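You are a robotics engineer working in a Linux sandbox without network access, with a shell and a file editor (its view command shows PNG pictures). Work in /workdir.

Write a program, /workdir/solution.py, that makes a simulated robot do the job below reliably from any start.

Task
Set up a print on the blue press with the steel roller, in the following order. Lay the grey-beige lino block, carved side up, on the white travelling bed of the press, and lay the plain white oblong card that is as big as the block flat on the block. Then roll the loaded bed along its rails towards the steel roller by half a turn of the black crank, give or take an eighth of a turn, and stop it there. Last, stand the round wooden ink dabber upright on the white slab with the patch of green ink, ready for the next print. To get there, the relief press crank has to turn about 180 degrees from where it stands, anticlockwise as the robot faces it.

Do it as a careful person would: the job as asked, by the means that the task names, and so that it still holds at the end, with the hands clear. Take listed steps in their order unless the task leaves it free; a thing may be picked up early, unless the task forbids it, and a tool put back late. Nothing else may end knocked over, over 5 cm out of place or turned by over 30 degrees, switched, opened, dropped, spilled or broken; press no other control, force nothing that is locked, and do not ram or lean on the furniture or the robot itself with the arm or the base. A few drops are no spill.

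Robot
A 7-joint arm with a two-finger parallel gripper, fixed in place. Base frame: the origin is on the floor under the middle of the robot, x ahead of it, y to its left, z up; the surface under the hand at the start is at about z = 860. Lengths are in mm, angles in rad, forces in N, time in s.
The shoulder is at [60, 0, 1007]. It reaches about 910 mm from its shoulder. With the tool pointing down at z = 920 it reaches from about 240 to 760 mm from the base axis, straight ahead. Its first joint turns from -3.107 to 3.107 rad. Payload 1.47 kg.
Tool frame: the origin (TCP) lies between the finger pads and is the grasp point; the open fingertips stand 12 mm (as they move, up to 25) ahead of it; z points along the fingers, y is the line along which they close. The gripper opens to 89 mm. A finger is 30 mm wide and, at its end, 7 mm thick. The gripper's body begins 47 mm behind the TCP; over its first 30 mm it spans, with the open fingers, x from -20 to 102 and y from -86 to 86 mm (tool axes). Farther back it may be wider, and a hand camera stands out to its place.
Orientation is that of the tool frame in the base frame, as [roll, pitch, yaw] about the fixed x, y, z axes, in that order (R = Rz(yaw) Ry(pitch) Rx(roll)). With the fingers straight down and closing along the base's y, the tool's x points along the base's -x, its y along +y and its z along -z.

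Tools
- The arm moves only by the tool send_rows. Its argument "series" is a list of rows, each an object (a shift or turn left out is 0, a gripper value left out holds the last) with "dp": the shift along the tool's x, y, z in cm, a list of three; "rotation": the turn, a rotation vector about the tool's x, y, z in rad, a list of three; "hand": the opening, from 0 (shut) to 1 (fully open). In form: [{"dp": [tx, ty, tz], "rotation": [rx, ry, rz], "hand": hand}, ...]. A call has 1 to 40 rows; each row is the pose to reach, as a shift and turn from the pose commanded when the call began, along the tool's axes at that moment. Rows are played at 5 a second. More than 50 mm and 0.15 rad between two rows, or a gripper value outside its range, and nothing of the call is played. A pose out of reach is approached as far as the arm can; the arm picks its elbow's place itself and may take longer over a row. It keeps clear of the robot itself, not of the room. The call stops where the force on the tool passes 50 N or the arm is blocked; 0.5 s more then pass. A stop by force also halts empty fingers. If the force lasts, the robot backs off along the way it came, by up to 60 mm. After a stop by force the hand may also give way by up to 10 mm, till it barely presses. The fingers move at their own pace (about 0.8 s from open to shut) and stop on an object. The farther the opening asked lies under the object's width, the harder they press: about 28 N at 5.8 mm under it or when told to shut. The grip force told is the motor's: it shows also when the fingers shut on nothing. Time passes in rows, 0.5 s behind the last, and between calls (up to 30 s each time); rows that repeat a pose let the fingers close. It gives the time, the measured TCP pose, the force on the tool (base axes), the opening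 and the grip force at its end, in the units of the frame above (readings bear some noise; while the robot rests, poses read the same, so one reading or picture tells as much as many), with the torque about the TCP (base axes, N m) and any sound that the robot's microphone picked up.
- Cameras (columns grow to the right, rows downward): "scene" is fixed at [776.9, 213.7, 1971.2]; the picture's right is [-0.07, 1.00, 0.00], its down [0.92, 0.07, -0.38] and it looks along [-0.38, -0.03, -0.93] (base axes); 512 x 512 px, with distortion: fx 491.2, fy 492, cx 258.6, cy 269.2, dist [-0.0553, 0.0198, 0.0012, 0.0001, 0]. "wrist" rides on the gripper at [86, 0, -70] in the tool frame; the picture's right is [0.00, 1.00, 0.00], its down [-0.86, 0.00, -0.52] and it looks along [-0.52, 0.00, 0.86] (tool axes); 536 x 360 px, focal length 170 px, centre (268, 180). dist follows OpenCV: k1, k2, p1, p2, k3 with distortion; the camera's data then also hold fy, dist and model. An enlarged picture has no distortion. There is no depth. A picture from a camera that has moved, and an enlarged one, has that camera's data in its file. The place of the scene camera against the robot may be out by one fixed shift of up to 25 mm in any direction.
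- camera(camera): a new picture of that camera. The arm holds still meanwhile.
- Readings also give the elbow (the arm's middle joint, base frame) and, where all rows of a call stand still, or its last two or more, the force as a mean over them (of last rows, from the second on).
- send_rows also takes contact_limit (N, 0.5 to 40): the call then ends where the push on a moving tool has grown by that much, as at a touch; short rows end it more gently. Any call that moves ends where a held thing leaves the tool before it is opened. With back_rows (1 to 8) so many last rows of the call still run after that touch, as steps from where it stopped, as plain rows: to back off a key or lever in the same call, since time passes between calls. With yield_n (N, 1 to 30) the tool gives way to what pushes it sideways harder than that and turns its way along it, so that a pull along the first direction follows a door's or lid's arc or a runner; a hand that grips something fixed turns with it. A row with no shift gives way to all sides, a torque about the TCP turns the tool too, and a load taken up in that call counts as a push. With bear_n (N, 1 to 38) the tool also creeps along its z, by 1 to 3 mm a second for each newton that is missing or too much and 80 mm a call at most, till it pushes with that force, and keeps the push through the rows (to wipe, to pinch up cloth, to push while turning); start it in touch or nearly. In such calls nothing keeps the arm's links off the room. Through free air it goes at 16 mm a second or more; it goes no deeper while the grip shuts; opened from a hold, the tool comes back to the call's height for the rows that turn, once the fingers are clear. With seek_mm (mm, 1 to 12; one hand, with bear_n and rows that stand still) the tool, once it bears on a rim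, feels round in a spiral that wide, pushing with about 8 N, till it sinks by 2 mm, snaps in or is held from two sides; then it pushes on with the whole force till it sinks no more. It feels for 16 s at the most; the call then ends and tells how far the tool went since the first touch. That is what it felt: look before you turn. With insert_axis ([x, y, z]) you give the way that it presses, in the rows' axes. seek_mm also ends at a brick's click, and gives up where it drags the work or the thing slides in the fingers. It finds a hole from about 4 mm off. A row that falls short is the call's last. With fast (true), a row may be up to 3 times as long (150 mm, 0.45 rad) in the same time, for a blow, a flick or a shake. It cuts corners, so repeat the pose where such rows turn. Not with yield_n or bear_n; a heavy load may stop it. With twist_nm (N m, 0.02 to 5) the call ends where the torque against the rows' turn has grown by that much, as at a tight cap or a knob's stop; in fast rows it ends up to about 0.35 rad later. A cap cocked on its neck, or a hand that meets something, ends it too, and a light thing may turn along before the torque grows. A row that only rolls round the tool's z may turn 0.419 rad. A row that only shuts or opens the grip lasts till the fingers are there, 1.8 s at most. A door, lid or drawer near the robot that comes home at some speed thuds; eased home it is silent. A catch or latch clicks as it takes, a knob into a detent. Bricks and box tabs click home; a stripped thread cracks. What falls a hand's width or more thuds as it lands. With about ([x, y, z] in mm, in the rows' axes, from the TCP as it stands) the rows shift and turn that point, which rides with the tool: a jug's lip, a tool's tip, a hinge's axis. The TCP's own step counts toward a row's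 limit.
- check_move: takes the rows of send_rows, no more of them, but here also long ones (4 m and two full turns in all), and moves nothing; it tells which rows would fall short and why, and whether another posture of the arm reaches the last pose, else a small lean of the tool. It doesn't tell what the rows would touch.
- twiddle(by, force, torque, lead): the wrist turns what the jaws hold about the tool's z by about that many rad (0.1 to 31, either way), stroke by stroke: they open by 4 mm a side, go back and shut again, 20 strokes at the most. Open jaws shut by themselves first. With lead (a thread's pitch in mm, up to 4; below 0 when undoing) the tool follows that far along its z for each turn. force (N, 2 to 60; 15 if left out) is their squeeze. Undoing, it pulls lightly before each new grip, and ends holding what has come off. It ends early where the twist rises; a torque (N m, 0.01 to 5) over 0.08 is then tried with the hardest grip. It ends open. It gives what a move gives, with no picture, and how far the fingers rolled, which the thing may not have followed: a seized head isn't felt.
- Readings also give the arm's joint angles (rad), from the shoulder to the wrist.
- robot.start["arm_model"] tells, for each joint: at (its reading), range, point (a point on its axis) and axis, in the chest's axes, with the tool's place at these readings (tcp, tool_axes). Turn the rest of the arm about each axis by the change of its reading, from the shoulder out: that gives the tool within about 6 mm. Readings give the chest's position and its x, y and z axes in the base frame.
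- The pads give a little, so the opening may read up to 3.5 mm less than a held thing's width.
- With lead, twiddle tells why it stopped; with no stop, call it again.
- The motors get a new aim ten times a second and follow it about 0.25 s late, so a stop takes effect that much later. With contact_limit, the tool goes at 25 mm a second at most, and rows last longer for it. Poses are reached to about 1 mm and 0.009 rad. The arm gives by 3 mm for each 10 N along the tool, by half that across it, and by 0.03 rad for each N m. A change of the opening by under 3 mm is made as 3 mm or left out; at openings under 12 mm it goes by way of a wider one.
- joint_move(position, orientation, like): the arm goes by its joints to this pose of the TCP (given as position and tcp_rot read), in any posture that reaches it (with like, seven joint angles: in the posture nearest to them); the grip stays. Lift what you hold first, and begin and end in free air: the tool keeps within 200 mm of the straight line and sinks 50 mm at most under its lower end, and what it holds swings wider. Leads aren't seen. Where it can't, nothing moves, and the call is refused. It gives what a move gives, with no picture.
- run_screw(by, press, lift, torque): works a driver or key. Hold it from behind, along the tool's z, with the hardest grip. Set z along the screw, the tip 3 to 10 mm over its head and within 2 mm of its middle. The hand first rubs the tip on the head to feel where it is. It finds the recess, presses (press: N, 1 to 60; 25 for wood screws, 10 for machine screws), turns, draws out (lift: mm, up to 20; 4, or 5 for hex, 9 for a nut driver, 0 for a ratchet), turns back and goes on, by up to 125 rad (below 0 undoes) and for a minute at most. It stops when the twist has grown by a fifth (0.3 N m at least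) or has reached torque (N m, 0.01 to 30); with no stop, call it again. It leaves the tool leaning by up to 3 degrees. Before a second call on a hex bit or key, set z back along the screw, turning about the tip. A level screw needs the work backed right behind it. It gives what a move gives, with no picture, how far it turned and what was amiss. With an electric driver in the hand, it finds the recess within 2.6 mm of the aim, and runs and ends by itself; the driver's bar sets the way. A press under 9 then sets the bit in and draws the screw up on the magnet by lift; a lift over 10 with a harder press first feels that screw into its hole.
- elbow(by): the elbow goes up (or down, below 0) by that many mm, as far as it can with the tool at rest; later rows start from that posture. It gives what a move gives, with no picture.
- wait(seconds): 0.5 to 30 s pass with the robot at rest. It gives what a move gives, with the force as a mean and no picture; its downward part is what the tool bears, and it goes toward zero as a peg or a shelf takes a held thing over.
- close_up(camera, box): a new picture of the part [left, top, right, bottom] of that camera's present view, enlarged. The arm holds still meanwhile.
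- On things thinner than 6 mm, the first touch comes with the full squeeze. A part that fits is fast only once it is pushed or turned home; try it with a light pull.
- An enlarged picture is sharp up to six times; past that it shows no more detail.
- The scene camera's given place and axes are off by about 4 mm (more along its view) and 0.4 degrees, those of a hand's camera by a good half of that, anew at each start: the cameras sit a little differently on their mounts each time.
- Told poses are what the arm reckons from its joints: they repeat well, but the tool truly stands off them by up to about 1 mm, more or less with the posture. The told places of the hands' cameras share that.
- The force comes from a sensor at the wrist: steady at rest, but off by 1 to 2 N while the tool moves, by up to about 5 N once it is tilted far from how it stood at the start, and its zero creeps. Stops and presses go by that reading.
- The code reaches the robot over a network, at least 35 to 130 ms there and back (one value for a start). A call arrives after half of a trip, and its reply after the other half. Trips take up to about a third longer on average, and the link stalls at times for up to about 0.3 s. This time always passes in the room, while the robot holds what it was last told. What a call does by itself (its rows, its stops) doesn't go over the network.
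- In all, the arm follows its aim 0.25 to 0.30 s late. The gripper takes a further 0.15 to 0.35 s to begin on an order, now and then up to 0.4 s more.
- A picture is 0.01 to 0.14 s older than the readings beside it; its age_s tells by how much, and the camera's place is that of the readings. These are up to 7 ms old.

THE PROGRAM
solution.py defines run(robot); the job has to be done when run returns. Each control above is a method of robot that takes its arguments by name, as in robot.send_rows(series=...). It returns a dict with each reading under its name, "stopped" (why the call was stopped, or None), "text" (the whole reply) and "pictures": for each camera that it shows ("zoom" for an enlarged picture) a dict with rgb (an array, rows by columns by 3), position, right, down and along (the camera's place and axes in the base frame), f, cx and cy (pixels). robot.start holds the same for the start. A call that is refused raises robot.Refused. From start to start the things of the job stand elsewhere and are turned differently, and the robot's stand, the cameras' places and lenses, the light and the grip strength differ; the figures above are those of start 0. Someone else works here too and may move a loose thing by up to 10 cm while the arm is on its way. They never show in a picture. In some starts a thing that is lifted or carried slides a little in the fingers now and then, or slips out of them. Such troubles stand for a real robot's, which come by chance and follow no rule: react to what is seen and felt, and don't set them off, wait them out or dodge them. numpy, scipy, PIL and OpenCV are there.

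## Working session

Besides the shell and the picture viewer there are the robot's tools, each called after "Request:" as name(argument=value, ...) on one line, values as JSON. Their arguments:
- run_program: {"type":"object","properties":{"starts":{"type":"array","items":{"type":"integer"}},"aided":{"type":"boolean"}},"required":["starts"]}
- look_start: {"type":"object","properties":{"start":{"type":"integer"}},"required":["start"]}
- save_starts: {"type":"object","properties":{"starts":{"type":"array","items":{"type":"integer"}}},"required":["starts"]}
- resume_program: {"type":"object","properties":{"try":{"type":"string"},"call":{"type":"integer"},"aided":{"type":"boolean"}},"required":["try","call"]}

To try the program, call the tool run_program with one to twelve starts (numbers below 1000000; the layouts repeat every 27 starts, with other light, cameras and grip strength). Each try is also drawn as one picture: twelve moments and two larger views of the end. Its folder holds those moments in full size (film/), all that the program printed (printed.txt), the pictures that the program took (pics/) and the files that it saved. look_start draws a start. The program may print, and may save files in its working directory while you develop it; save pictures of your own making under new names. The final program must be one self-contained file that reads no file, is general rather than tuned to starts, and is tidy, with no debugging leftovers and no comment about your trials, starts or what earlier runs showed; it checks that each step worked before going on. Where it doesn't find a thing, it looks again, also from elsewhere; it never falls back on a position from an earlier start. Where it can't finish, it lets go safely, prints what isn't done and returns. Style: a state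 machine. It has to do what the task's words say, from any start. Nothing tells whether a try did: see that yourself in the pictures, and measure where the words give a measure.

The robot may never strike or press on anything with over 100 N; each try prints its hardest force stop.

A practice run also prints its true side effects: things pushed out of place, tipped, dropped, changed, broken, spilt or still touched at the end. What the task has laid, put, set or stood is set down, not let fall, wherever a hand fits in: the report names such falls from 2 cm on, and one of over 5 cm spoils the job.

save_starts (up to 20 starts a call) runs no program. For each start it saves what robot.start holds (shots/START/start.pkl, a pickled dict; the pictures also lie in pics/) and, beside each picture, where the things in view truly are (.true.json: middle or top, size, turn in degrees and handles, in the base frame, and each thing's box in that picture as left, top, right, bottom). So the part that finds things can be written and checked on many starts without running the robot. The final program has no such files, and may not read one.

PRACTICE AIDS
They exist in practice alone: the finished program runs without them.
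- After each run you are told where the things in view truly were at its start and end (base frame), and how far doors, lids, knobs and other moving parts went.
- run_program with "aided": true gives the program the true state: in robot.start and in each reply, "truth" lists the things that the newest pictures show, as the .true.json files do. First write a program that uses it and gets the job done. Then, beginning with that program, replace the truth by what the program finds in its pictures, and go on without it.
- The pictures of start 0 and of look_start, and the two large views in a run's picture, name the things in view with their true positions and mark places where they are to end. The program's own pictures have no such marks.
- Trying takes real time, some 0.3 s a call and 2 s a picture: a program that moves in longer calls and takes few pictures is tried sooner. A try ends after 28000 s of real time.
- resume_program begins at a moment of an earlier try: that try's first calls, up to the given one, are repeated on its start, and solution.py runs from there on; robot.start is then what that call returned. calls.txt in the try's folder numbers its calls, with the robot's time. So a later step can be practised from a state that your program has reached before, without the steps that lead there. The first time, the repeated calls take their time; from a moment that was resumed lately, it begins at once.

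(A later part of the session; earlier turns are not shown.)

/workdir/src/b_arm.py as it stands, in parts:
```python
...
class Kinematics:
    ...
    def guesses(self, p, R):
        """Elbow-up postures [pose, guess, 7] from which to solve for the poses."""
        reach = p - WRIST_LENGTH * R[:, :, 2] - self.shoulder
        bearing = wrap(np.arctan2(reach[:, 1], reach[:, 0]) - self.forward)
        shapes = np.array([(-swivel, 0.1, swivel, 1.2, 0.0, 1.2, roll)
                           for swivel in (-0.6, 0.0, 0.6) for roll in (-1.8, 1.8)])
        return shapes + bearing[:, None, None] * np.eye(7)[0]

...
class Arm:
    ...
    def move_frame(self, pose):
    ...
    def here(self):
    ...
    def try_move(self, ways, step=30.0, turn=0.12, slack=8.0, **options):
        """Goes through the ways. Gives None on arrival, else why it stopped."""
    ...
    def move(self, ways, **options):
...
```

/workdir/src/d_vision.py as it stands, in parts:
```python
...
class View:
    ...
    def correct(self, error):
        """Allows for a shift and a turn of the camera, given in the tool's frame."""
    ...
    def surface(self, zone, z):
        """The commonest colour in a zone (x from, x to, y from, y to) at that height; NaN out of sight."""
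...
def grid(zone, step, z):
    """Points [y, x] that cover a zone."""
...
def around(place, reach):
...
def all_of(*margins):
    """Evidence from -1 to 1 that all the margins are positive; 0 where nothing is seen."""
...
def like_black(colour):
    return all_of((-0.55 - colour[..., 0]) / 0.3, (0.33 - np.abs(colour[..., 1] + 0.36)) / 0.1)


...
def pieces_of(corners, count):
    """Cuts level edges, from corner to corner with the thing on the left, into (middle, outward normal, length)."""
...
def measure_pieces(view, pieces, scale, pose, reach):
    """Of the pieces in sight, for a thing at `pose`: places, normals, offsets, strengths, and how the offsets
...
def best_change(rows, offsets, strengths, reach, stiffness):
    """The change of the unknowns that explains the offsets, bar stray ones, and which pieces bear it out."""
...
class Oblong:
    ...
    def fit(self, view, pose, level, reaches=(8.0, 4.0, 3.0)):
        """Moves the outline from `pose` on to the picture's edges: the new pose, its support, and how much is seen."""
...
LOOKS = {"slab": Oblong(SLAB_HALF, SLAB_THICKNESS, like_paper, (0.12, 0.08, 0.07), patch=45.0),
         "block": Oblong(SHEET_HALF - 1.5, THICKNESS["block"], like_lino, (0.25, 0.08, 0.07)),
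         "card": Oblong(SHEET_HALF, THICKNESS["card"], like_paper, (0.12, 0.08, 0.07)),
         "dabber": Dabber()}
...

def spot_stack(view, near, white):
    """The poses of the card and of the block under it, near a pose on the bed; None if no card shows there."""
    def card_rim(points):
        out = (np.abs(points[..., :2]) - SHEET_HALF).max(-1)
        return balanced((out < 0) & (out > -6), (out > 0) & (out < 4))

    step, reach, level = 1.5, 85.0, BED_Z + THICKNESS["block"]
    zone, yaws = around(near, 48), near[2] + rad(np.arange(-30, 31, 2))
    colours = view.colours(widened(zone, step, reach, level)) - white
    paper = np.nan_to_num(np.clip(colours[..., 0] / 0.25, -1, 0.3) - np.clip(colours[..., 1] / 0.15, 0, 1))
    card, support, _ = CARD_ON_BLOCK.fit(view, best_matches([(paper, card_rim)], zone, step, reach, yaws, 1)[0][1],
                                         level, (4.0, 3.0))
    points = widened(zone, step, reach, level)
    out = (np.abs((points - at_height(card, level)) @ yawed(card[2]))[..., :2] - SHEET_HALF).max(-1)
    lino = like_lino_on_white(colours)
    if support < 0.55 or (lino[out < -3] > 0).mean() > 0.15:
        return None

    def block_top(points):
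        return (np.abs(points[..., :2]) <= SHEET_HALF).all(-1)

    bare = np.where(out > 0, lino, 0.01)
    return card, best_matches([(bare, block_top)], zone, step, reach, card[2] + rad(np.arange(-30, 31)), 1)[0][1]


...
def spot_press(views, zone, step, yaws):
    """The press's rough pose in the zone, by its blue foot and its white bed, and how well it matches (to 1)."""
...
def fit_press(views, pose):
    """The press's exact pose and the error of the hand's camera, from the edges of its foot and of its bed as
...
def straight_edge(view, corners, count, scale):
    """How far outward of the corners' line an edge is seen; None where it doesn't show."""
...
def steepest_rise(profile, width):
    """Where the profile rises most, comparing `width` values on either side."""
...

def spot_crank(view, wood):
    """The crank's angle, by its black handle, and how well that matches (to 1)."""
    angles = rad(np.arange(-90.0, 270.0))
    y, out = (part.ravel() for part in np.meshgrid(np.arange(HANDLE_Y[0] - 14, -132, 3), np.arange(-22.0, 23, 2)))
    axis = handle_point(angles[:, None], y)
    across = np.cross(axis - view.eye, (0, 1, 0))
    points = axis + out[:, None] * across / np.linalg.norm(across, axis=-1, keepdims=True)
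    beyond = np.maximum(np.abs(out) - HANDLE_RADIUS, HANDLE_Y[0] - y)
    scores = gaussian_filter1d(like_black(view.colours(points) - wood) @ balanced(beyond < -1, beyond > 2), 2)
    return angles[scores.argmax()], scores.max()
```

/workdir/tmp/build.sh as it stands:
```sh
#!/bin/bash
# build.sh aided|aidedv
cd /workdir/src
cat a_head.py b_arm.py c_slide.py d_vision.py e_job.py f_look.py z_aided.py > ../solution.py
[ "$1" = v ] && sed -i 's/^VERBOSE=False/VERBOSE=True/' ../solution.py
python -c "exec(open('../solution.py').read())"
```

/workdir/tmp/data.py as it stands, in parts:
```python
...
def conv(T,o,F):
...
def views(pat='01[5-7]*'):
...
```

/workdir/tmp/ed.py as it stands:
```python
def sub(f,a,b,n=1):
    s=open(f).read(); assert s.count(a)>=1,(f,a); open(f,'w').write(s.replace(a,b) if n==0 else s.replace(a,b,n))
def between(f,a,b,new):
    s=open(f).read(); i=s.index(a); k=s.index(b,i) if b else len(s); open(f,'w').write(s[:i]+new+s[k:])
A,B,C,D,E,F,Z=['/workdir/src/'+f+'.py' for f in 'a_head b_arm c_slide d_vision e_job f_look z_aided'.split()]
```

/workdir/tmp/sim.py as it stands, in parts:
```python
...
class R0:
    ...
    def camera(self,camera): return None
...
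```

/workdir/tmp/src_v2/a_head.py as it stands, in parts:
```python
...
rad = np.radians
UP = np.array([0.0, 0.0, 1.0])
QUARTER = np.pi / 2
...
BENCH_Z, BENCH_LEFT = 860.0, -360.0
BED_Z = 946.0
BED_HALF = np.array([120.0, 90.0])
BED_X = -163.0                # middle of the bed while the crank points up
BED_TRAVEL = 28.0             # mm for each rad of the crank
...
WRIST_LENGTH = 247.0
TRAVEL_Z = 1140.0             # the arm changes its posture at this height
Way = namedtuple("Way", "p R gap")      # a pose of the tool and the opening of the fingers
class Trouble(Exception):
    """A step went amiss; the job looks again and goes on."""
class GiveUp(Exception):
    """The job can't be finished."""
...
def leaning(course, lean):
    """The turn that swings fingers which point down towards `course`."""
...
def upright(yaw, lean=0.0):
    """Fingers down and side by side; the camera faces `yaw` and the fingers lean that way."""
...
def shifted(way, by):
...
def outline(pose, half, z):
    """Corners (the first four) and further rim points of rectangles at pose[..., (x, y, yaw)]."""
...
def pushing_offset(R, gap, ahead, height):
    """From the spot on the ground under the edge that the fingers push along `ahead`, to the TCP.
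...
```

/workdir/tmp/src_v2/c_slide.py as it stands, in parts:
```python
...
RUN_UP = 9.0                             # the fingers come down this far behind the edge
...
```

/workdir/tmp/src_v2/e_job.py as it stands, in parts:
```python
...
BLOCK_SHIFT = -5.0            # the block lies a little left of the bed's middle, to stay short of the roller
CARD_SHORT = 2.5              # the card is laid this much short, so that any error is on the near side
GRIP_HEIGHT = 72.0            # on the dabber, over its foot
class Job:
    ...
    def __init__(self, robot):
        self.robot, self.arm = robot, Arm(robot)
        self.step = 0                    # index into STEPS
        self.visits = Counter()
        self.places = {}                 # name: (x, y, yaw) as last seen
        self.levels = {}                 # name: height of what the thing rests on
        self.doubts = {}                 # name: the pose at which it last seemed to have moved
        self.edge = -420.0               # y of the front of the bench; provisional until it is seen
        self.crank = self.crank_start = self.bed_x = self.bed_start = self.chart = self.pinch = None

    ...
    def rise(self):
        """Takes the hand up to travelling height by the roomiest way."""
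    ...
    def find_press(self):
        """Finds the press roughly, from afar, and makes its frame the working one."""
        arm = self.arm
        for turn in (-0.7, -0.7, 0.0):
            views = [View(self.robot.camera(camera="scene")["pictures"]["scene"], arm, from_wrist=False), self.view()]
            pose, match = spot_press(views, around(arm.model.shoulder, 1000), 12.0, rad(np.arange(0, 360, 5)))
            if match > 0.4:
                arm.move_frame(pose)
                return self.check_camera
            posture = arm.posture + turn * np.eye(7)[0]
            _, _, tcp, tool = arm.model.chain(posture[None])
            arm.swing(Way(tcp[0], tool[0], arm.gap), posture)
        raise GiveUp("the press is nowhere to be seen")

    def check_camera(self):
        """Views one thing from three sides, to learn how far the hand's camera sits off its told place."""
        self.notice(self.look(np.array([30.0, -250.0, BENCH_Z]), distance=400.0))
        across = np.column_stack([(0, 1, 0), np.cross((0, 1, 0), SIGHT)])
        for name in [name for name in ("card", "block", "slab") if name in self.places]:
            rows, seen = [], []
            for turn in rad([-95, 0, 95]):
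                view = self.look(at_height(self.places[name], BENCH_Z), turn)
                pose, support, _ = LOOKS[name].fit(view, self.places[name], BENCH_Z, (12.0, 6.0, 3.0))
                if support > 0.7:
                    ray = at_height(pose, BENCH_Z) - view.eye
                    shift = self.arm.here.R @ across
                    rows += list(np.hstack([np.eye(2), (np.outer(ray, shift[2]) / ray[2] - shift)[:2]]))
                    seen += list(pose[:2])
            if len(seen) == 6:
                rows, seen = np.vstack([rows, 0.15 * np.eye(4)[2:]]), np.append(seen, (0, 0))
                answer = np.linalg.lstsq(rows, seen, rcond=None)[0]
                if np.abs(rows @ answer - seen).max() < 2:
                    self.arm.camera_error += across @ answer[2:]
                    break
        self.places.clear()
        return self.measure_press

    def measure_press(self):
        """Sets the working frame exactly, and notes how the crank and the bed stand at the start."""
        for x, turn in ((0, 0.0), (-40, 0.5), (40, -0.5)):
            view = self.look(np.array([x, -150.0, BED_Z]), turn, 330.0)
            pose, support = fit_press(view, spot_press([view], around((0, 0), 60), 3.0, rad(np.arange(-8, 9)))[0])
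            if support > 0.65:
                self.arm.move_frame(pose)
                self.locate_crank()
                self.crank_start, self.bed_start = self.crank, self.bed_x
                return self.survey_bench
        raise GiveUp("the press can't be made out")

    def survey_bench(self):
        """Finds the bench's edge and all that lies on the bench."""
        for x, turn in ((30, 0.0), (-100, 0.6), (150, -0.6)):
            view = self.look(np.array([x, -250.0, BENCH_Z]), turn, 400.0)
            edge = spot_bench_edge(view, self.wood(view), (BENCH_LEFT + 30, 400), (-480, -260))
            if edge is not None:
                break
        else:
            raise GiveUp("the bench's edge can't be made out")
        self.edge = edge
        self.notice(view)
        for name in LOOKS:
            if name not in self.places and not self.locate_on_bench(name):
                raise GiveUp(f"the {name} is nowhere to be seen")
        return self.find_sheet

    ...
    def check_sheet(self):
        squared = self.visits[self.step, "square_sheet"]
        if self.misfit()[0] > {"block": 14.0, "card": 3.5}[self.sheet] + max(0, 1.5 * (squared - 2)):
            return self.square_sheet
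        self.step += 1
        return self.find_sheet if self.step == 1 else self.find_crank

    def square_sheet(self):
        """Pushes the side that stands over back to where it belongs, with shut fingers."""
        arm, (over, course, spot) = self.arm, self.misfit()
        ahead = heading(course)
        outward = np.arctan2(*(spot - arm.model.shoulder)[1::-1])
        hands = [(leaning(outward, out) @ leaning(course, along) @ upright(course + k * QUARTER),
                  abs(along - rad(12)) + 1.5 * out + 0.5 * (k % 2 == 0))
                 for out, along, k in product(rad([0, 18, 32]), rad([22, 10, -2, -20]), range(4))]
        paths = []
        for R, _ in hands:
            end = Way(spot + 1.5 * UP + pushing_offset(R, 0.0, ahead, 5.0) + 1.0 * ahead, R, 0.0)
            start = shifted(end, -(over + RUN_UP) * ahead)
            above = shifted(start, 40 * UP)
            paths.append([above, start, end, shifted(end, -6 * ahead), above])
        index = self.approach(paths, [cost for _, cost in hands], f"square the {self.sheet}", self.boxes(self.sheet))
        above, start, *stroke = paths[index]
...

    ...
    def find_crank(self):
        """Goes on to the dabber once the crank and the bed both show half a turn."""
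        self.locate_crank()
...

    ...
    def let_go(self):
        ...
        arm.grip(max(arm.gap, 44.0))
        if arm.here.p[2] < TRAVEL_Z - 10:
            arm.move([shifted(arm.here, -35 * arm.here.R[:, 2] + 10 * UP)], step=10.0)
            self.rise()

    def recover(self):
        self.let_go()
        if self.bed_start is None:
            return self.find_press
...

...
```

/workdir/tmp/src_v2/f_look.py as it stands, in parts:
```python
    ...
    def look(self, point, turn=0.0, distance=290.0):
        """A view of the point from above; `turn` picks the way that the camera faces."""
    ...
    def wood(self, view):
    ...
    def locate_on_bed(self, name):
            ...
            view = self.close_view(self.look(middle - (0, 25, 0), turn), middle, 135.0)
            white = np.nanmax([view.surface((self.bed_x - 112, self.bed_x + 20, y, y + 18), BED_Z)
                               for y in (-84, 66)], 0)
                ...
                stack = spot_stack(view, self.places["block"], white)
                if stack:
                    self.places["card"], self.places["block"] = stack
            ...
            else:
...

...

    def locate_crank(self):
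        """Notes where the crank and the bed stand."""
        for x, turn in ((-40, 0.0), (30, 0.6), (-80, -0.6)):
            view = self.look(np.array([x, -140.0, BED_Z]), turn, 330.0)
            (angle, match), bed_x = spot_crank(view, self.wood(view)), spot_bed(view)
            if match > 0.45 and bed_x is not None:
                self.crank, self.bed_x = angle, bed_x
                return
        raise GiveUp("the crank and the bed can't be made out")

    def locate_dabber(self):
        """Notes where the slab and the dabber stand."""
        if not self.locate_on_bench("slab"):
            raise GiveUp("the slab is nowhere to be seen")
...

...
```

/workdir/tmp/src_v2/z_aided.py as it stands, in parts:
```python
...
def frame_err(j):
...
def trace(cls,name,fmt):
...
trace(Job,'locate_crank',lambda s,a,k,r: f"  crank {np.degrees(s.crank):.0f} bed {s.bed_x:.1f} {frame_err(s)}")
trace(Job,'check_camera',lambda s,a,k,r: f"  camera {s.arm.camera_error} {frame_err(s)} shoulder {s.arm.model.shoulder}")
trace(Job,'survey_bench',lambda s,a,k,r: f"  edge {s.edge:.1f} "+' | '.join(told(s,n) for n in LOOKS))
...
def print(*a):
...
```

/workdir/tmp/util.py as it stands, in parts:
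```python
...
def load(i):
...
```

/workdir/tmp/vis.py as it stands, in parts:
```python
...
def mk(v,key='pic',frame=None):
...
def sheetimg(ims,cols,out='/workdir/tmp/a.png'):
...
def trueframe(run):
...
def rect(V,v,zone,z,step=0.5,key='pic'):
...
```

```bash
cd /workdir/tmp; cat > e1.py <<'E'
exec(open('/workdir/tmp/ed.py').read())
between(D,'def fit_press(','def straight_edge(','''def fit_press(views, pose):
    """The press's exact pose and the error of the hand's camera, by the edges of the foot and of the bed in
    several views; and their support. The views are corrected on the way."""
    foot = [piece for corners, count in (([(-285, -114.5), (-60, -114.5)], 6), ([(60, -114.5), (285, -114.5)], 6),
                                         ([(290, -60), (290, 60)], 4))
            for piece in pieces_of([(x, y, BENCH_Z + 12.5) for x, y in corners], count)]
    bed = pieces_of(outline((BED_X, 0, 0), BED_HALF, BED_Z)[[0, 1, 2, 3, 0]], 6)
    error, units = np.zeros(6), np.array([1, 1, 1, 400, 400, 400])
    stiffness = np.array([0.01, 0.01, 0.01, 2, 1, 1, 0.5, 3, 3, 3])
    for reach in (16.0, 8.0, 4.0, 3.0):
        found = []
        for view, (pieces, scale) in product(views, ((foot, (0.5, 0.5, 2.0)), (bed, (0.15, 0.2, 0.2)))):
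            places, normals, offsets, strengths, rows = measure_pieces(view, pieces, scale, pose, reach)
            rays = places - view.eye
            slopes = (rays * normals).sum(1) / rays[:, 2]        # above 0 the side under the edge shows
            by_shift = np.outer(slopes, UP) - normals
            by_error = np.hstack([by_shift @ view.tool, np.cross(rays, by_shift) @ view.tool])
            found.append([part[slopes < 0.1] for part in
                          (np.hstack([rows, by_error / units]), offsets + by_error @ error, strengths)])
        change, shown = best_change(*map(np.concatenate, zip(*found)), reach, stiffness)
        for view in views:
            view.correct(change[4:] / units - error)
        pose, error = pose + change[:3] / (1, 1, 50), change[4:] / units
    return pose, error, shown.sum() / max(len(shown), 40)


''')
E
python e1.py; cat > t5.py <<'E'
from vis import *
runs=sorted(glob.glob('/workdir/runs/019*/views.pkl'))
for ix in ((),(0,1),(0,1,2,3),(0,2,3),(1,2,3)):
  E=[];Fr=[]
  for f in runs:
    Vs=pickle.load(open(f,'rb')); fr=(Vs[-1]['origin'],Vs[-1]['axes']); T={}
    for v in Vs: T.update(v['truth'])
    T=conv(T,*fr); Vs=Vs[2:]; err=np.zeros(6); pose=np.zeros(3); sup=0
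    if ix: pose,err,sup=fit_press([mk(Vs[i],frame=fr) for i in ix],np.array((6,-5,0.02)))
    e=[]
    for i,n in ((5,'card'),(6,'card'),(7,'card'),(8,'block'),(9,'slab')):
        Vs[i]['error']=err; q=LOOKS[n].fit(mk(Vs[i],frame=fr),T[n][0],860.)[0]; e.append((q-T[n][0])[:2])
    E.append(e); Fr.append([*pose[:2],np.degrees(pose[2])])
    if ix==(0,1,2,3): print(f[-14:-10],np.array(Fr[-1]),err[:3],np.degrees(err[3:]),round(sup,2),np.ravel(e).round(1))
  E=np.array(E); print(ix,'rms things',np.sqrt((E**2).mean((0,1))),'max',abs(E).max((0,1)),'mean',E.mean((0,1)),'frame rms',np.sqrt((np.array(Fr)**2).mean(0)),np.mean(Fr,0))
E
python t5.py
```

```text
() rms things [1.29 1.81] max [2.93 4.58] mean [-0.65  0.51] frame rms [0. 0. 0.] [0. 0. 0.]
(0, 1) rms things [1.62 2.04] max [3.01 4.69] mean [-0.91  0.45] frame rms [1.55 1.93 0.12] [-1.42 -0.04  0.03]
1081 [ 0.61 -0.01  0.1 ] [1.54 2.1  0.21] [ 0.15 -0.02  0.03] 0.96 [ 0.5 -0.2  0.1  0.4 -0.2  0.2 -0.3  0.3 -0.  -0.8]
1084 [-0.88 -0.8   0.04] [ 2.13  0.6  -3.01] [-0.05  0.09  0.07] 0.96 [-0.6 -0.5 -0.3 -0.1 -0.5  0.2 -0.3  0.1  0.  -0.1]
1087 [ 0.43 -0.01  0.  ] [0.28 2.59 1.05] [ 0.12 -0.04  0.05] 0.92 [0.4 0.2 0.2 0.4 0.  0.1 0.2 0.6 0.6 0.6]
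1090 [ 0.21  0.41 -0.2 ] [-0.8   1.42 -0.85] [ 0.16 -0.04  0.06] 0.96 [-0.4  1.6  0.4  1.2  0.1  1.4  0.1  1.5  0.7  0.9]
1093 [0.53 0.72 0.04] [0.58 3.04 0.63] [ 0.15 -0.06  0.09] 0.94 [ 0.3  1.1  1.3  0.8  1.3  1.   0.7  0.4  1.6 -0. ]
1096 [-0.33  0.96  0.02] [-2.53  0.73  2.46] [-0.02 -0.15 -0.  ] 0.87 [-0.5  1.1 -0.3  1.3 -0.3  1.2 -0.2  1.9  0.3  1.6]
1099 [ 0.93 -1.27 -0.18] [-0.46  1.22 -0.1 ] [-0.02  0.04 -0.01] 0.97 [ 0.3  0.5 -0.3  0.5  0.1 -0.2 -0.5 -0.3  0.2 -0.4]
1102 [ 0.23 -0.47  0.02] [0.32 1.46 0.87] [ 0.07 -0.07  0.03] 0.98 [-0.8  0.6 -0.5  0.4 -0.7  0.8 -0.4  0.4 -0.3 -0.3]
(0, 1, 2, 3) rms things [0.53 0.82] max [1.6  1.89] mean [0.06 0.51] frame rms [0.58 0.71 0.1 ] [ 0.22 -0.06 -0.02]
(0, 2, 3) rms things [0.53 0.84] max [1.54 1.86] mean [0.02 0.53] frame rms [0.56 0.91 0.14] [0.22 0.1  0.01]
(1, 2, 3) rms things [0.53 0.81] max [1.59 1.87] mean [0.06 0.5 ] frame rms [0.57 0.82 0.11] [ 0.16 -0.04 -0.01]
```

```bash
cd /workdir/tmp; cat > e1.py <<'E'
exec(open('/workdir/tmp/ed.py').read())
between(D,'def spot_bed(view):','def spot_crank(','''def bed_colour(view, x):
    """The colour of the bed's long margins, between x and the roller."""
    margins = np.concatenate([grid((x, -55, y, y + 18), 3.0, BED_Z) for y in (-84, 66)])
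    colours = view.colours(margins).reshape(-1, 3)
    return np.median(colours[colours[:, 0] >= np.median(colours[np.isfinite(colours[:, 0]), 0])], 0)


def spot_bed(view):
    """The x of the bed's middle, by its left end, or None."""
    points = grid((-340, -70, -70, 10), 2.0, BED_Z)
    colours = view.colours(points) - bed_colour(view, -150)
    white = all_of((colours[..., 0] + 0.35) / 0.1, (0.15 - np.abs(colours[..., 1])) / 0.05)
    x = points[0, steepest_rise(white.mean(0), 12), 0] - 1
    offset = straight_edge(view, [(x, y, BED_Z) for y in (10, -75)], 6, (0.15, 0.2, 0.2))
    return None if offset is None else x - offset + BED_HALF[0]


''')
E
python e1.py; cat > t7.py <<'E'
from vis import *
import time
runs=sorted(glob.glob('/workdir/runs/019*/views.pkl'))
for f in runs:
    Vs=pickle.load(open(f,'rb')); fr=(Vs[-1]['origin'],Vs[-1]['axes']); Vs=Vs[2:]
    views=[mk(Vs[i],frame=fr) for i in (0,2,3)]; t=time.time()
    p,m=spot_press(views,around((1,1),60),3.0,rad(np.arange(-8,9)))
    pose,err,sup=fit_press(views,p); t=time.time()-t
    V=views[0]; a,sc=spot_crank(V,V.surface((BENCH_LEFT + 10, 430, -350, -125), BENCH_Z))
    print(f[-14:-10],p[:2],np.degrees(p[2]).round(),round(m,2),pose[:2],round(sup,2),f't {t:.1f} crank {np.degrees(a):.0f} {sc:.2f} bed',[spot_bed(v) for v in views])
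for run,ix in (('018_start1080',(6,7,8,9,33,36)),('018_start1085',(6,7,8))):
    t,o,F=trueframe(run); Vs=pickle.load(open(f'/workdir/runs/{run}/views.pkl','rb'))
    for i in ix:
        Vs[i]['error']=np.r_[Vs[i]['error'],0,0,0]; V=mk(Vs[i],frame=(o,F));a,sc=spot_crank(V,V.surface((BENCH_LEFT + 10, 430, -350, -125), BENCH_Z))
        print(run,i,f'crank {np.degrees(a):.0f} {sc:.2f} bed',spot_bed(V))
E
python t7.py
```

```text
1081 [-2.  1.] 0.0 0.61 [0.72 0.28] 0.95 t 0.2 crank 0 0.69 bed [np.float64(-170.92289089807485), np.float64(-161.88898703096902), np.float64(-161.89598261075304)]
1084 [-5.  1.] 1.0 0.46 [-0.79 -0.94] 0.98 t 0.2 crank 0 0.68 bed [np.float64(-163.12358392708177), np.float64(-162.40262776432695), np.float64(-162.21044551690647)]
1087 [-2.  1.] 0.0 0.49 [0.47 0.27] 0.93 t 0.2 crank -1 0.67 bed [np.float64(-175.09641816236137), np.float64(-162.33737562079654), np.float64(-162.08835053763426)]
1090 [-2.  1.] 0.0 0.53 [0.25 0.66] 0.91 t 0.2 crank 0 0.68 bed [np.float64(-162.2617464928254), np.float64(-162.41067865572745), np.float64(-162.4259464563794)]
1093 [-2.  4.] 1.0 0.59 [0.36 1.35] 0.87 t 0.2 crank -1 0.63 bed [np.float64(-162.23434131733745), np.float64(-162.26520320852273), np.float64(-162.19938141893647)]
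1096 [-5.  7.] 1.0 0.53 [-0.33  1.13] 0.87 t 0.2 crank 0 0.74 bed [np.float64(-164.4687236017275), np.float64(-163.2754721098715), np.float64(-163.20256308776425)]
1099 [-2.  4.] 0.0 0.66 [ 0.9  -1.48] 0.99 t 0.2 crank 1 0.71 bed [np.float64(-162.64816487183867), np.float64(-162.50210290805), np.float64(-162.24177213000036)]
1102 [-5.  1.] 0.0 0.52 [ 0.2  -0.32] 0.98 t 0.2 crank 0 0.75 bed [np.float64(-162.42626976588184), np.float64(-162.27319649446173), np.float64(-162.5344824154792)]
018_start1080 6 crank -2 0.73 bed -159.20384317097728
018_start1080 7 crank -2 0.73 bed -159.48793780551262
018_start1080 8 crank -2 0.73 bed None
018_start1080 9 crank -3 0.75 bed -159.34547009515472
018_start1080 33 crank -2 0.75 bed -159.33339461563793
018_start1080 36 crank 170 0.63 bed -77.570608822042
018_start1085 6 crank 185 0.82 bed -159.9554562367881
018_start1085 7 crank 206 0.85 bed None
018_start1085 8 crank -1 0.68 bed -159.83134642759558
```

```bash
cd /workdir/tmp; cat > t8.py <<'E'
from vis import *
ims=[]
t,o,F=trueframe('018_start1085'); Vs=pickle.load(open(f'/workdir/runs/018_start1085/views.pkl','rb'))
for i in (6,7):
    v=Vs[i]; v['error']=np.r_[v['error'],0,0,0]; V=mk(v,frame=(o,F)); w=V.surface((BENCH_LEFT + 10, 430, -350, -125), BENCH_Z)
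    a,sc=spot_crank(V,w); print(V.eye,np.degrees(a),sc)
    ims.append(rect(V,v,(-100,100,-260,-60),895,0.5)); e=like_black(V.colours(grid((-100,100,-260,-60),0.5,895))-w)[::-1]; ims.append(np.repeat((e*127+128).astype(np.uint8)[...,None],3,2))
for r in (1081,1087):
    Vs=pickle.load(open(f'/workdir/runs/019_start{r}/views.pkl','rb')); fr=(Vs[-1]['origin'],Vs[-1]['axes']); v=Vs[2]; V=mk(v,frame=fr)
    ims.append(rect(V,v,(-380,-180,-130,70),946,0.5))
sheetimg(ims,4)
E
python t8.py
```

```text
[  -7.33 -166.47 1276.58] 185.0 0.8162487358151044
[ -48.24 -165.19 1276.59] 206.0 0.8501706031022558
```

View /workdir/tmp/a.png

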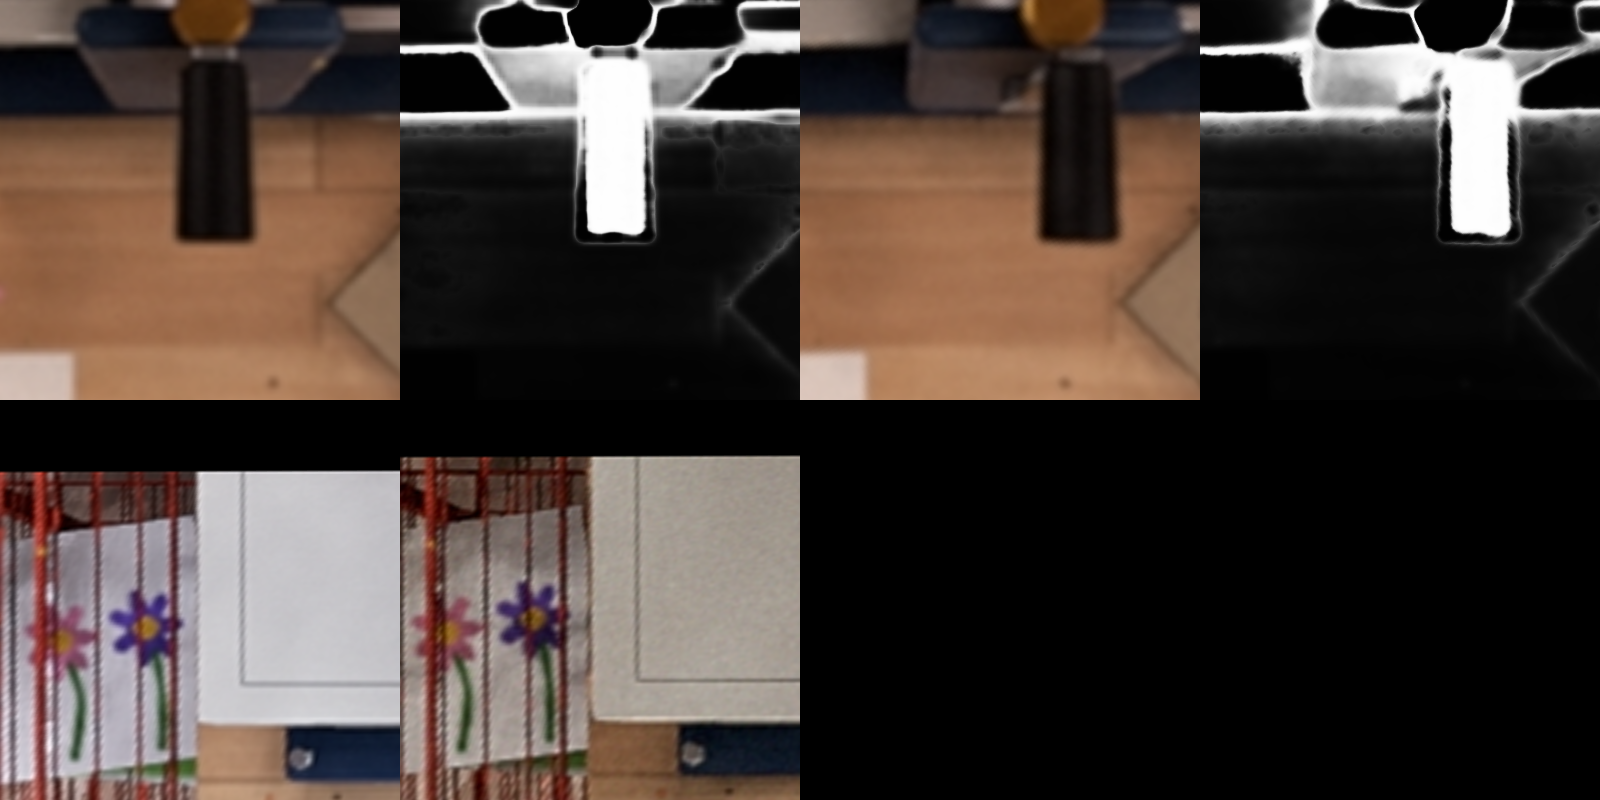

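```bash
cd /workdir/tmp; cat > e1.py <<'E'
exec(open('/workdir/tmp/ed.py').read())
sub(D,'''    return all_of((-0.55 - colour[..., 0]) / 0.3, (0.33 - np.abs(colour[..., 1] + 0.36)) / 0.1)''',
'''    return all_of((-0.55 - colour[..., 0]) / 0.3, (-0.03 - colour[..., 1]) / 0.1)''')
between(D,'def bed_colour(','def spot_bed(','''def bed_colour(view, x):
    """The colour of the bed's long margins, between x and the roller."""
    colours = view.colours(np.concatenate([grid((x, -55, y, y + 18), 3.0, BED_Z) for y in (-84, 66)])).reshape(-1, 3)
    return np.nanmedian(colours[np.argsort(-colours[:, 0])[:len(colours) // 2]], 0)


''')
sub(D,'''def spot_crank(view, wood):
    """The crank's angle, by its black handle, and how well that matches (to 1)."""
    angles = rad(np.arange(-90.0, 270.0))''','''def spot_crank(view, wood, near):
    """The crank's angle, by its black handle, near the given one; and how well that matches (to 1)."""
    angles = near + rad(np.arange(-20.0, 21.0))''')
sub(D,'''def spot_stack(view, near, white):''','''def spot_stack(view, near, bed_x, white):''')
sub(D,'''    bare = np.where(out > 0, lino, 0.01)
''','''    on_bed = (np.abs(points[..., :2] - (bed_x, 0)) < BED_HALF - 4).all(-1)
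    bare = np.where(out > 0, np.where(on_bed, lino, -0.2), 0.01)
''')
between(F,'''            white = np.nanmax(''','''                if stack:''','''            white = bed_colour(view, self.bed_x - 112)
            if name == "card":
                stack = spot_stack(view, self.places["block"], self.bed_x, white)
''')
between(F,'    def locate_crank(','    def locate_dabber(','''    def locate_crank(self):
        """Notes where the crank and the bed stand; the one must bear the other out."""
        for x, turn in ((-130, 0.0), (-170, 0.6), (-90, -0.6)):
            view = self.look(np.array([x, -135.0, BED_Z]), turn, 330.0)
            bed_x = spot_bed(view)
            if bed_x is not None:
                angle, match = spot_crank(view, self.wood(view), (bed_x - BED_X) / BED_TRAVEL)
                if match > 0.4:
                    self.crank, self.bed_x = angle, bed_x
                    return
        raise GiveUp("the crank and the bed can't be made out")

''')
between(E,'    def check_camera(','    def survey_bench(','''    def measure_press(self):
        """Views the press from three sides, to set the working frame exactly and to true up the hand's camera."""
        views = [self.look(np.array([x, y, BED_Z]), turn, distance) for x, y, turn, distance in
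                 ((0, -140, 0.0, 330.0), (-150, -60, 1.6, 290.0), (-180, -60, -1.6, 290.0))]
        pose, error, support = fit_press(views, spot_press(views, around((0, 0), 60), 3.0, rad(np.arange(-8, 9)))[0])
        if support < 0.65:
            raise Trouble("the press can't be made out")
        self.arm.move_frame(pose)
        self.arm.camera_error += error
        self.locate_crank()
        self.crank_start = self.crank
        return self.survey_bench

''')
sub(E,'return self.check_camera','return self.measure_press')
sub(E,'self.crank = self.crank_start = self.bed_x = self.bed_start = self.chart','self.crank = self.crank_start = self.bed_x = self.chart')
sub(E,'if self.bed_start is None:','if self.crank_start is None:')
between(E,'''        """Goes on to the dabber once''','''        self.step += 1
        return self.find_dabber''','''        self.locate_crank()
        if abs(self.crank - self.crank_start - np.pi) > rad(15):
            return self.turn_crank
''')
sub(E,'CARD_SHORT = 2.5 ','CARD_SHORT = 1.0 ')
sub(E,'''{"block": 14.0, "card": 3.5}''','''{"block": 14.0, "card": 4.5}''')
between(E,'''        outward = np.arctan2(*(spot - arm.model.shoulder)''','''            start = shifted(end, -(over''','''        hands = [(leaning(course + QUARTER, aside) @ leaning(course, CHAMFER * (k % 2) - overhang)
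                  @ upright(course + k * QUARTER), 1.5 * abs(aside) + 2.5 * overhang + 0.3 * (k % 2 == 0))
                 for aside, overhang, k in product(rad([0, -18, 18, -32, 32]), rad([5, 17, 30]), range(4))]
        paths = []
        for R, _ in hands:
            end = Way(spot + 1.5 * UP + pushing_offset(R, 0.0, ahead, 5.0) + 2.5 * ahead, R, 0.0)
''')
sub(E,"start = shifted(end, -(over + RUN_UP) * ahead)","start = shifted(end, -(over + 2.5 + RUN_UP) * ahead)")
sub(A,'''WRIST_LENGTH''','''CHAMFER = rad(33)             # of a fingertip's back
WRIST_LENGTH''')
sub(E,'''        if arm.here.p[2] < TRAVEL_Z - 10:
            arm.move([shifted(arm.here, -35 * arm.here.R[:, 2] + 10 * UP)], step=10.0)
            self.rise()''','''        if arm.here.p[2] < TRAVEL_Z - 60:
            arm.try_move([shifted(arm.here, -35 * arm.here.R[:, 2] + 10 * UP)], step=10.0)
        self.rise()''')
sub(Z,"""trace(Job,'check_camera',lambda s,a,k,r: f"  camera {s.arm.camera_error} {frame_err(s)} shoulder {s.arm.model.shoulder}")""",
"""trace(Job,'measure_press',lambda s,a,k,r: f"  camera {s.arm.camera_error[:3]} shoulder {s.arm.model.shoulder}")""")
E
python e1.py; cat > t7.py <<'E'
from vis import *
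runs=sorted(glob.glob('/workdir/runs/019*/views.pkl'))
for f in runs:
    Vs=pickle.load(open(f,'rb')); fr=(Vs[-1]['origin'],Vs[-1]['axes']); Vs=Vs[2:]
    out=[]
    for i in (0,1,2,3):
        V=mk(Vs[i],frame=fr); a,sc=spot_crank(V,V.surface((BENCH_LEFT + 10, 430, -350, -125), BENCH_Z),0.); out.append(f'{np.degrees(a):.0f} {sc:.2f} {spot_bed(V) or 0:.0f}')
    print(out)
for run,ix in (('018_start1080',(6,7,8,9,33,34,35,36)),('018_start1085',(6,7,8))):
    t,o,F=trueframe(run); Vs=pickle.load(open(f'/workdir/runs/{run}/views.pkl','rb'))
    for i in ix:
        Vs[i]['error']=np.r_[Vs[i]['error'],0,0,0]; V=mk(Vs[i],frame=(o,F));a,sc=spot_crank(V,V.surface((BENCH_LEFT + 10, 430, -350, -125), BENCH_Z),3. if i==36 else 0.)
        print(run,i,f'crank {np.degrees(a):.0f} {sc:.2f} bed',spot_bed(V))
    for i,v in enumerate(Vs):
        if 'close_view' in v['calls'] and v['step']==1:
            v['error']=np.r_[v['error'],0,0,0]; V=mk(v,frame=(o,F)); T=conv(v['truth'],o,F)
            s=spot_stack(V,T['block'][0],-163,bed_colour(V,-275)); print(i,s and (s[0]-T['card'][0]*(1,1,0),s[1]-T['block'][0]*(1,1,0)))
E
python t7.py; cd ..; bash tmp/build.sh
```

```text
['0 0.71 -171', '0 0.64 -163', '1 0.45 -162', '-20 0.00 -163']
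['1 0.68 -162', '2 0.74 -162', '0 0.77 -160', '-20 0.00 -163']
['1 0.66 -177', '-2 0.61 -165', '-2 0.65 -163', '-20 0.00 -162']
['0 0.68 -161', '-1 0.67 -163', '1 0.68 -163', '7 0.19 -161']
['1 0.63 -164', '-2 0.45 -164', '20 0.13 -161', '-20 0.00 -162']
['1 0.72 -168', '-4 0.68 -165', '-2 0.69 -167', '7 0.19 -162']
['20 0.50 -164', '0 0.75 -163', '8 0.24 -163', '16 0.21 -162']
['0 0.76 -164', '-1 0.69 -164', '-1 0.77 -163', '6 0.19 -163']
018_start1080 6 crank -2 0.71 bed -159.20384317097728
018_start1080 7 crank -2 0.73 bed -159.48793780551262
018_start1080 8 crank -2 0.73 bed None
018_start1080 9 crank -3 0.75 bed -159.34547009515472
018_start1080 33 crank -2 0.75 bed -159.33339461563793
018_start1080 34 crank -1 0.74 bed None
018_start1080 35 crank -3 0.78 bed -159.37781296086564
018_start1080 36 crank 170 0.64 bed -77.570608822042
24 (array([ 2.21, -1.17, -0.06]), array([ 1.5 , -1.5 , -0.02]))
26 (array([ 2.23, -1.16, -0.06]), array([ 1.5 , -1.5 , -0.02]))
28 (array([ 2.06, -1.15, -0.06]), array([ 1.5 , -1.5 , -0.02]))
30 (array([ 2.39, -1.26, -0.06]), array([ 1.5 , -1.5 , -0.02]))
32 (array([ 2.36, -1.12, -0.06]), array([ 1.5 , -1.5 , -0.02]))
018_start1085 6 crank -1 0.69 bed -159.9554562367881
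018_start1085 7 crank -1 0.64 bed None
018_start1085 8 crank -1 0.68 bed -159.83134642759558
23 (array([ 0.82, -1.36,  0.02]), array([ 0.  , -1.5 ,  0.02]))
25 (array([ 0.97, -0.63,  0.  ]), array([ 0.  , -1.5 , -0.02]))
27 None
29 None
```

```bash
cd /workdir/tmp; cat > t8.py <<'E'
from vis import *
ims=[]
for r,i in ((1099,2),(1099,3),(1093,3),(1081,4)):
    Vs=pickle.load(open(f'/workdir/runs/019_start{r}/views.pkl','rb')); fr=(Vs[-1]['origin'],Vs[-1]['axes']); v=Vs[i]; V=mk(v,frame=fr); w=V.surface((BENCH_LEFT + 10, 430, -350, -125), BENCH_Z)
    print(V.eye,w,V.colours(np.array([[[0,-150,1065.],[0,-165,1065]]]))-w)
    ims.append(rect(V,v,(-60,60,-220,-100),1065,0.6)); e=like_black(V.colours(grid((-60,60,-220,-100),0.6,1065))-w)[::-1]; ims.append(np.repeat((e*127+128).astype(np.uint8)[...,None],3,2))
sheetimg(ims,8)
E
python t8.py
```

```text
[ -19.09 -232.36 1261.3 ] [4.98 0.42 0.  ] [[[-2.07 -0.44  0.19]
  [-2.05 -0.48  0.16]]]
[-163.98  -50.42 1236.3 ] [5.06 0.36 0.01] [[[-2.1  -0.38  0.12]
  [-2.14 -0.32  0.02]]]
[-162.92  -50.35 1236.6 ] [ 5.26  0.36 -0.05] [[[-2.02 -0.11  0.15]
  [-1.89 -0.18  0.09]]]
[-150.12  -59.61 1235.6 ] [5.21 0.27 0.01] [[[  nan   nan   nan]
  [-2.05 -0.41  0.18]]]
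```

View /workdir/tmp/a.png

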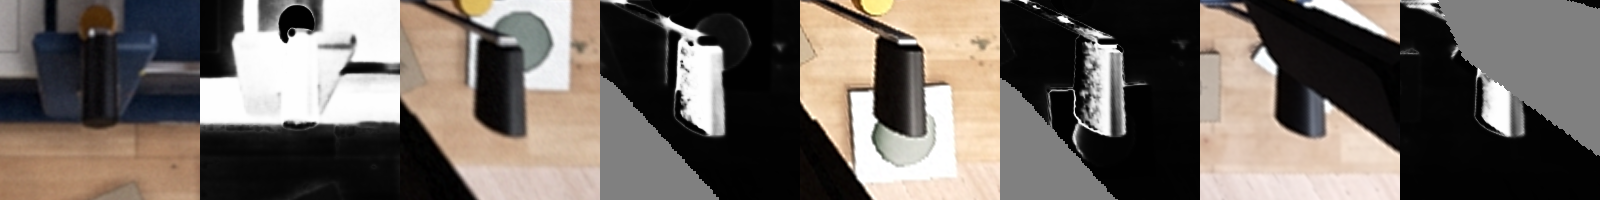

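```bash
cd /workdir/tmp; cat > e1.py <<'E'
exec(open('/workdir/tmp/ed.py').read())
sub(D,'''(-0.03 - colour[..., 1]) / 0.1)''','''(colour[..., 1] + 0.75) / 0.1)''')
sub(D,'''    """The crank's angle, by its black handle, near the given one; and how well that matches (to 1)."""
    angles = near + rad(np.arange(-20.0, 21.0))''','''    """The crank's angle: the given one, or one near it where its black handle shows clearly."""
    angles = near + rad(np.arange(-12.0, 13.0))''')
sub(D,'''    return angles[scores.argmax()], scores.max()''','''    return angles[scores.argmax()] if scores.max() > 0.55 else near''')
between(F,'    def locate_crank(','    def locate_dabber(','''    def locate_crank(self):
        """Notes where the bed and the crank that drives it stand."""
        for x, turn in ((-130, 0.0), (-170, 0.6), (-90, -0.6)):
            view = self.look(np.array([x, -120.0, BED_Z]), turn, 310.0)
            bed_x = spot_bed(view)
            if bed_x is not None:
                self.bed_x, self.crank = bed_x, spot_crank(view, self.wood(view), (bed_x - BED_X) / BED_TRAVEL)
                return
        raise GiveUp("the bed can't be made out")

''')
E
python e1.py; cat > t7.py <<'E'
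from vis import *
runs=sorted(glob.glob('/workdir/runs/019*/views.pkl'))
for f in runs:
    Vs=pickle.load(open(f,'rb')); fr=(Vs[-1]['origin'],Vs[-1]['axes']); Vs=Vs[2:]
    out=[]
    for i in (0,1,2,3):
        V=mk(Vs[i],frame=fr); a=spot_crank(V,V.surface((BENCH_LEFT + 10, 430, -350, -125), BENCH_Z),0.005); out.append(f'{np.degrees(a):.1f}')
    print(out)
E
python t7.py; cd ..; bash tmp/build.sh
cat > tmp/rep.sh <<'E'
#!/bin/bash
# rep.sh run-prefix : short digest of the logs
for d in /workdir/runs/$1*; do echo "== $(basename $d)"; grep -E "camera|crank -?[0-9]|bed (True|False)|False|MOVED|move t=|refused|^[A-Za-z]|dabber \[.*z868|approach None" $d/log.txt | grep -v "^  edge" | cut -c1-170; done
E
chmod +x tmp/rep.sh
```

```text
['1.3', '1.3', '0.3', '0.3']
['0.3', '3.3', '1.3', '0.3']
['1.3', '1.3', '0.3', '0.3']
['0.3', '1.3', '2.3', '0.3']
['1.3', '1.3', '0.3', '0.3']
['0.3', '-1.7', '-0.7', '0.3']
['1.3', '1.3', '0.3', '0.3']
['0.3', '0.3', '0.3', '0.3']
```

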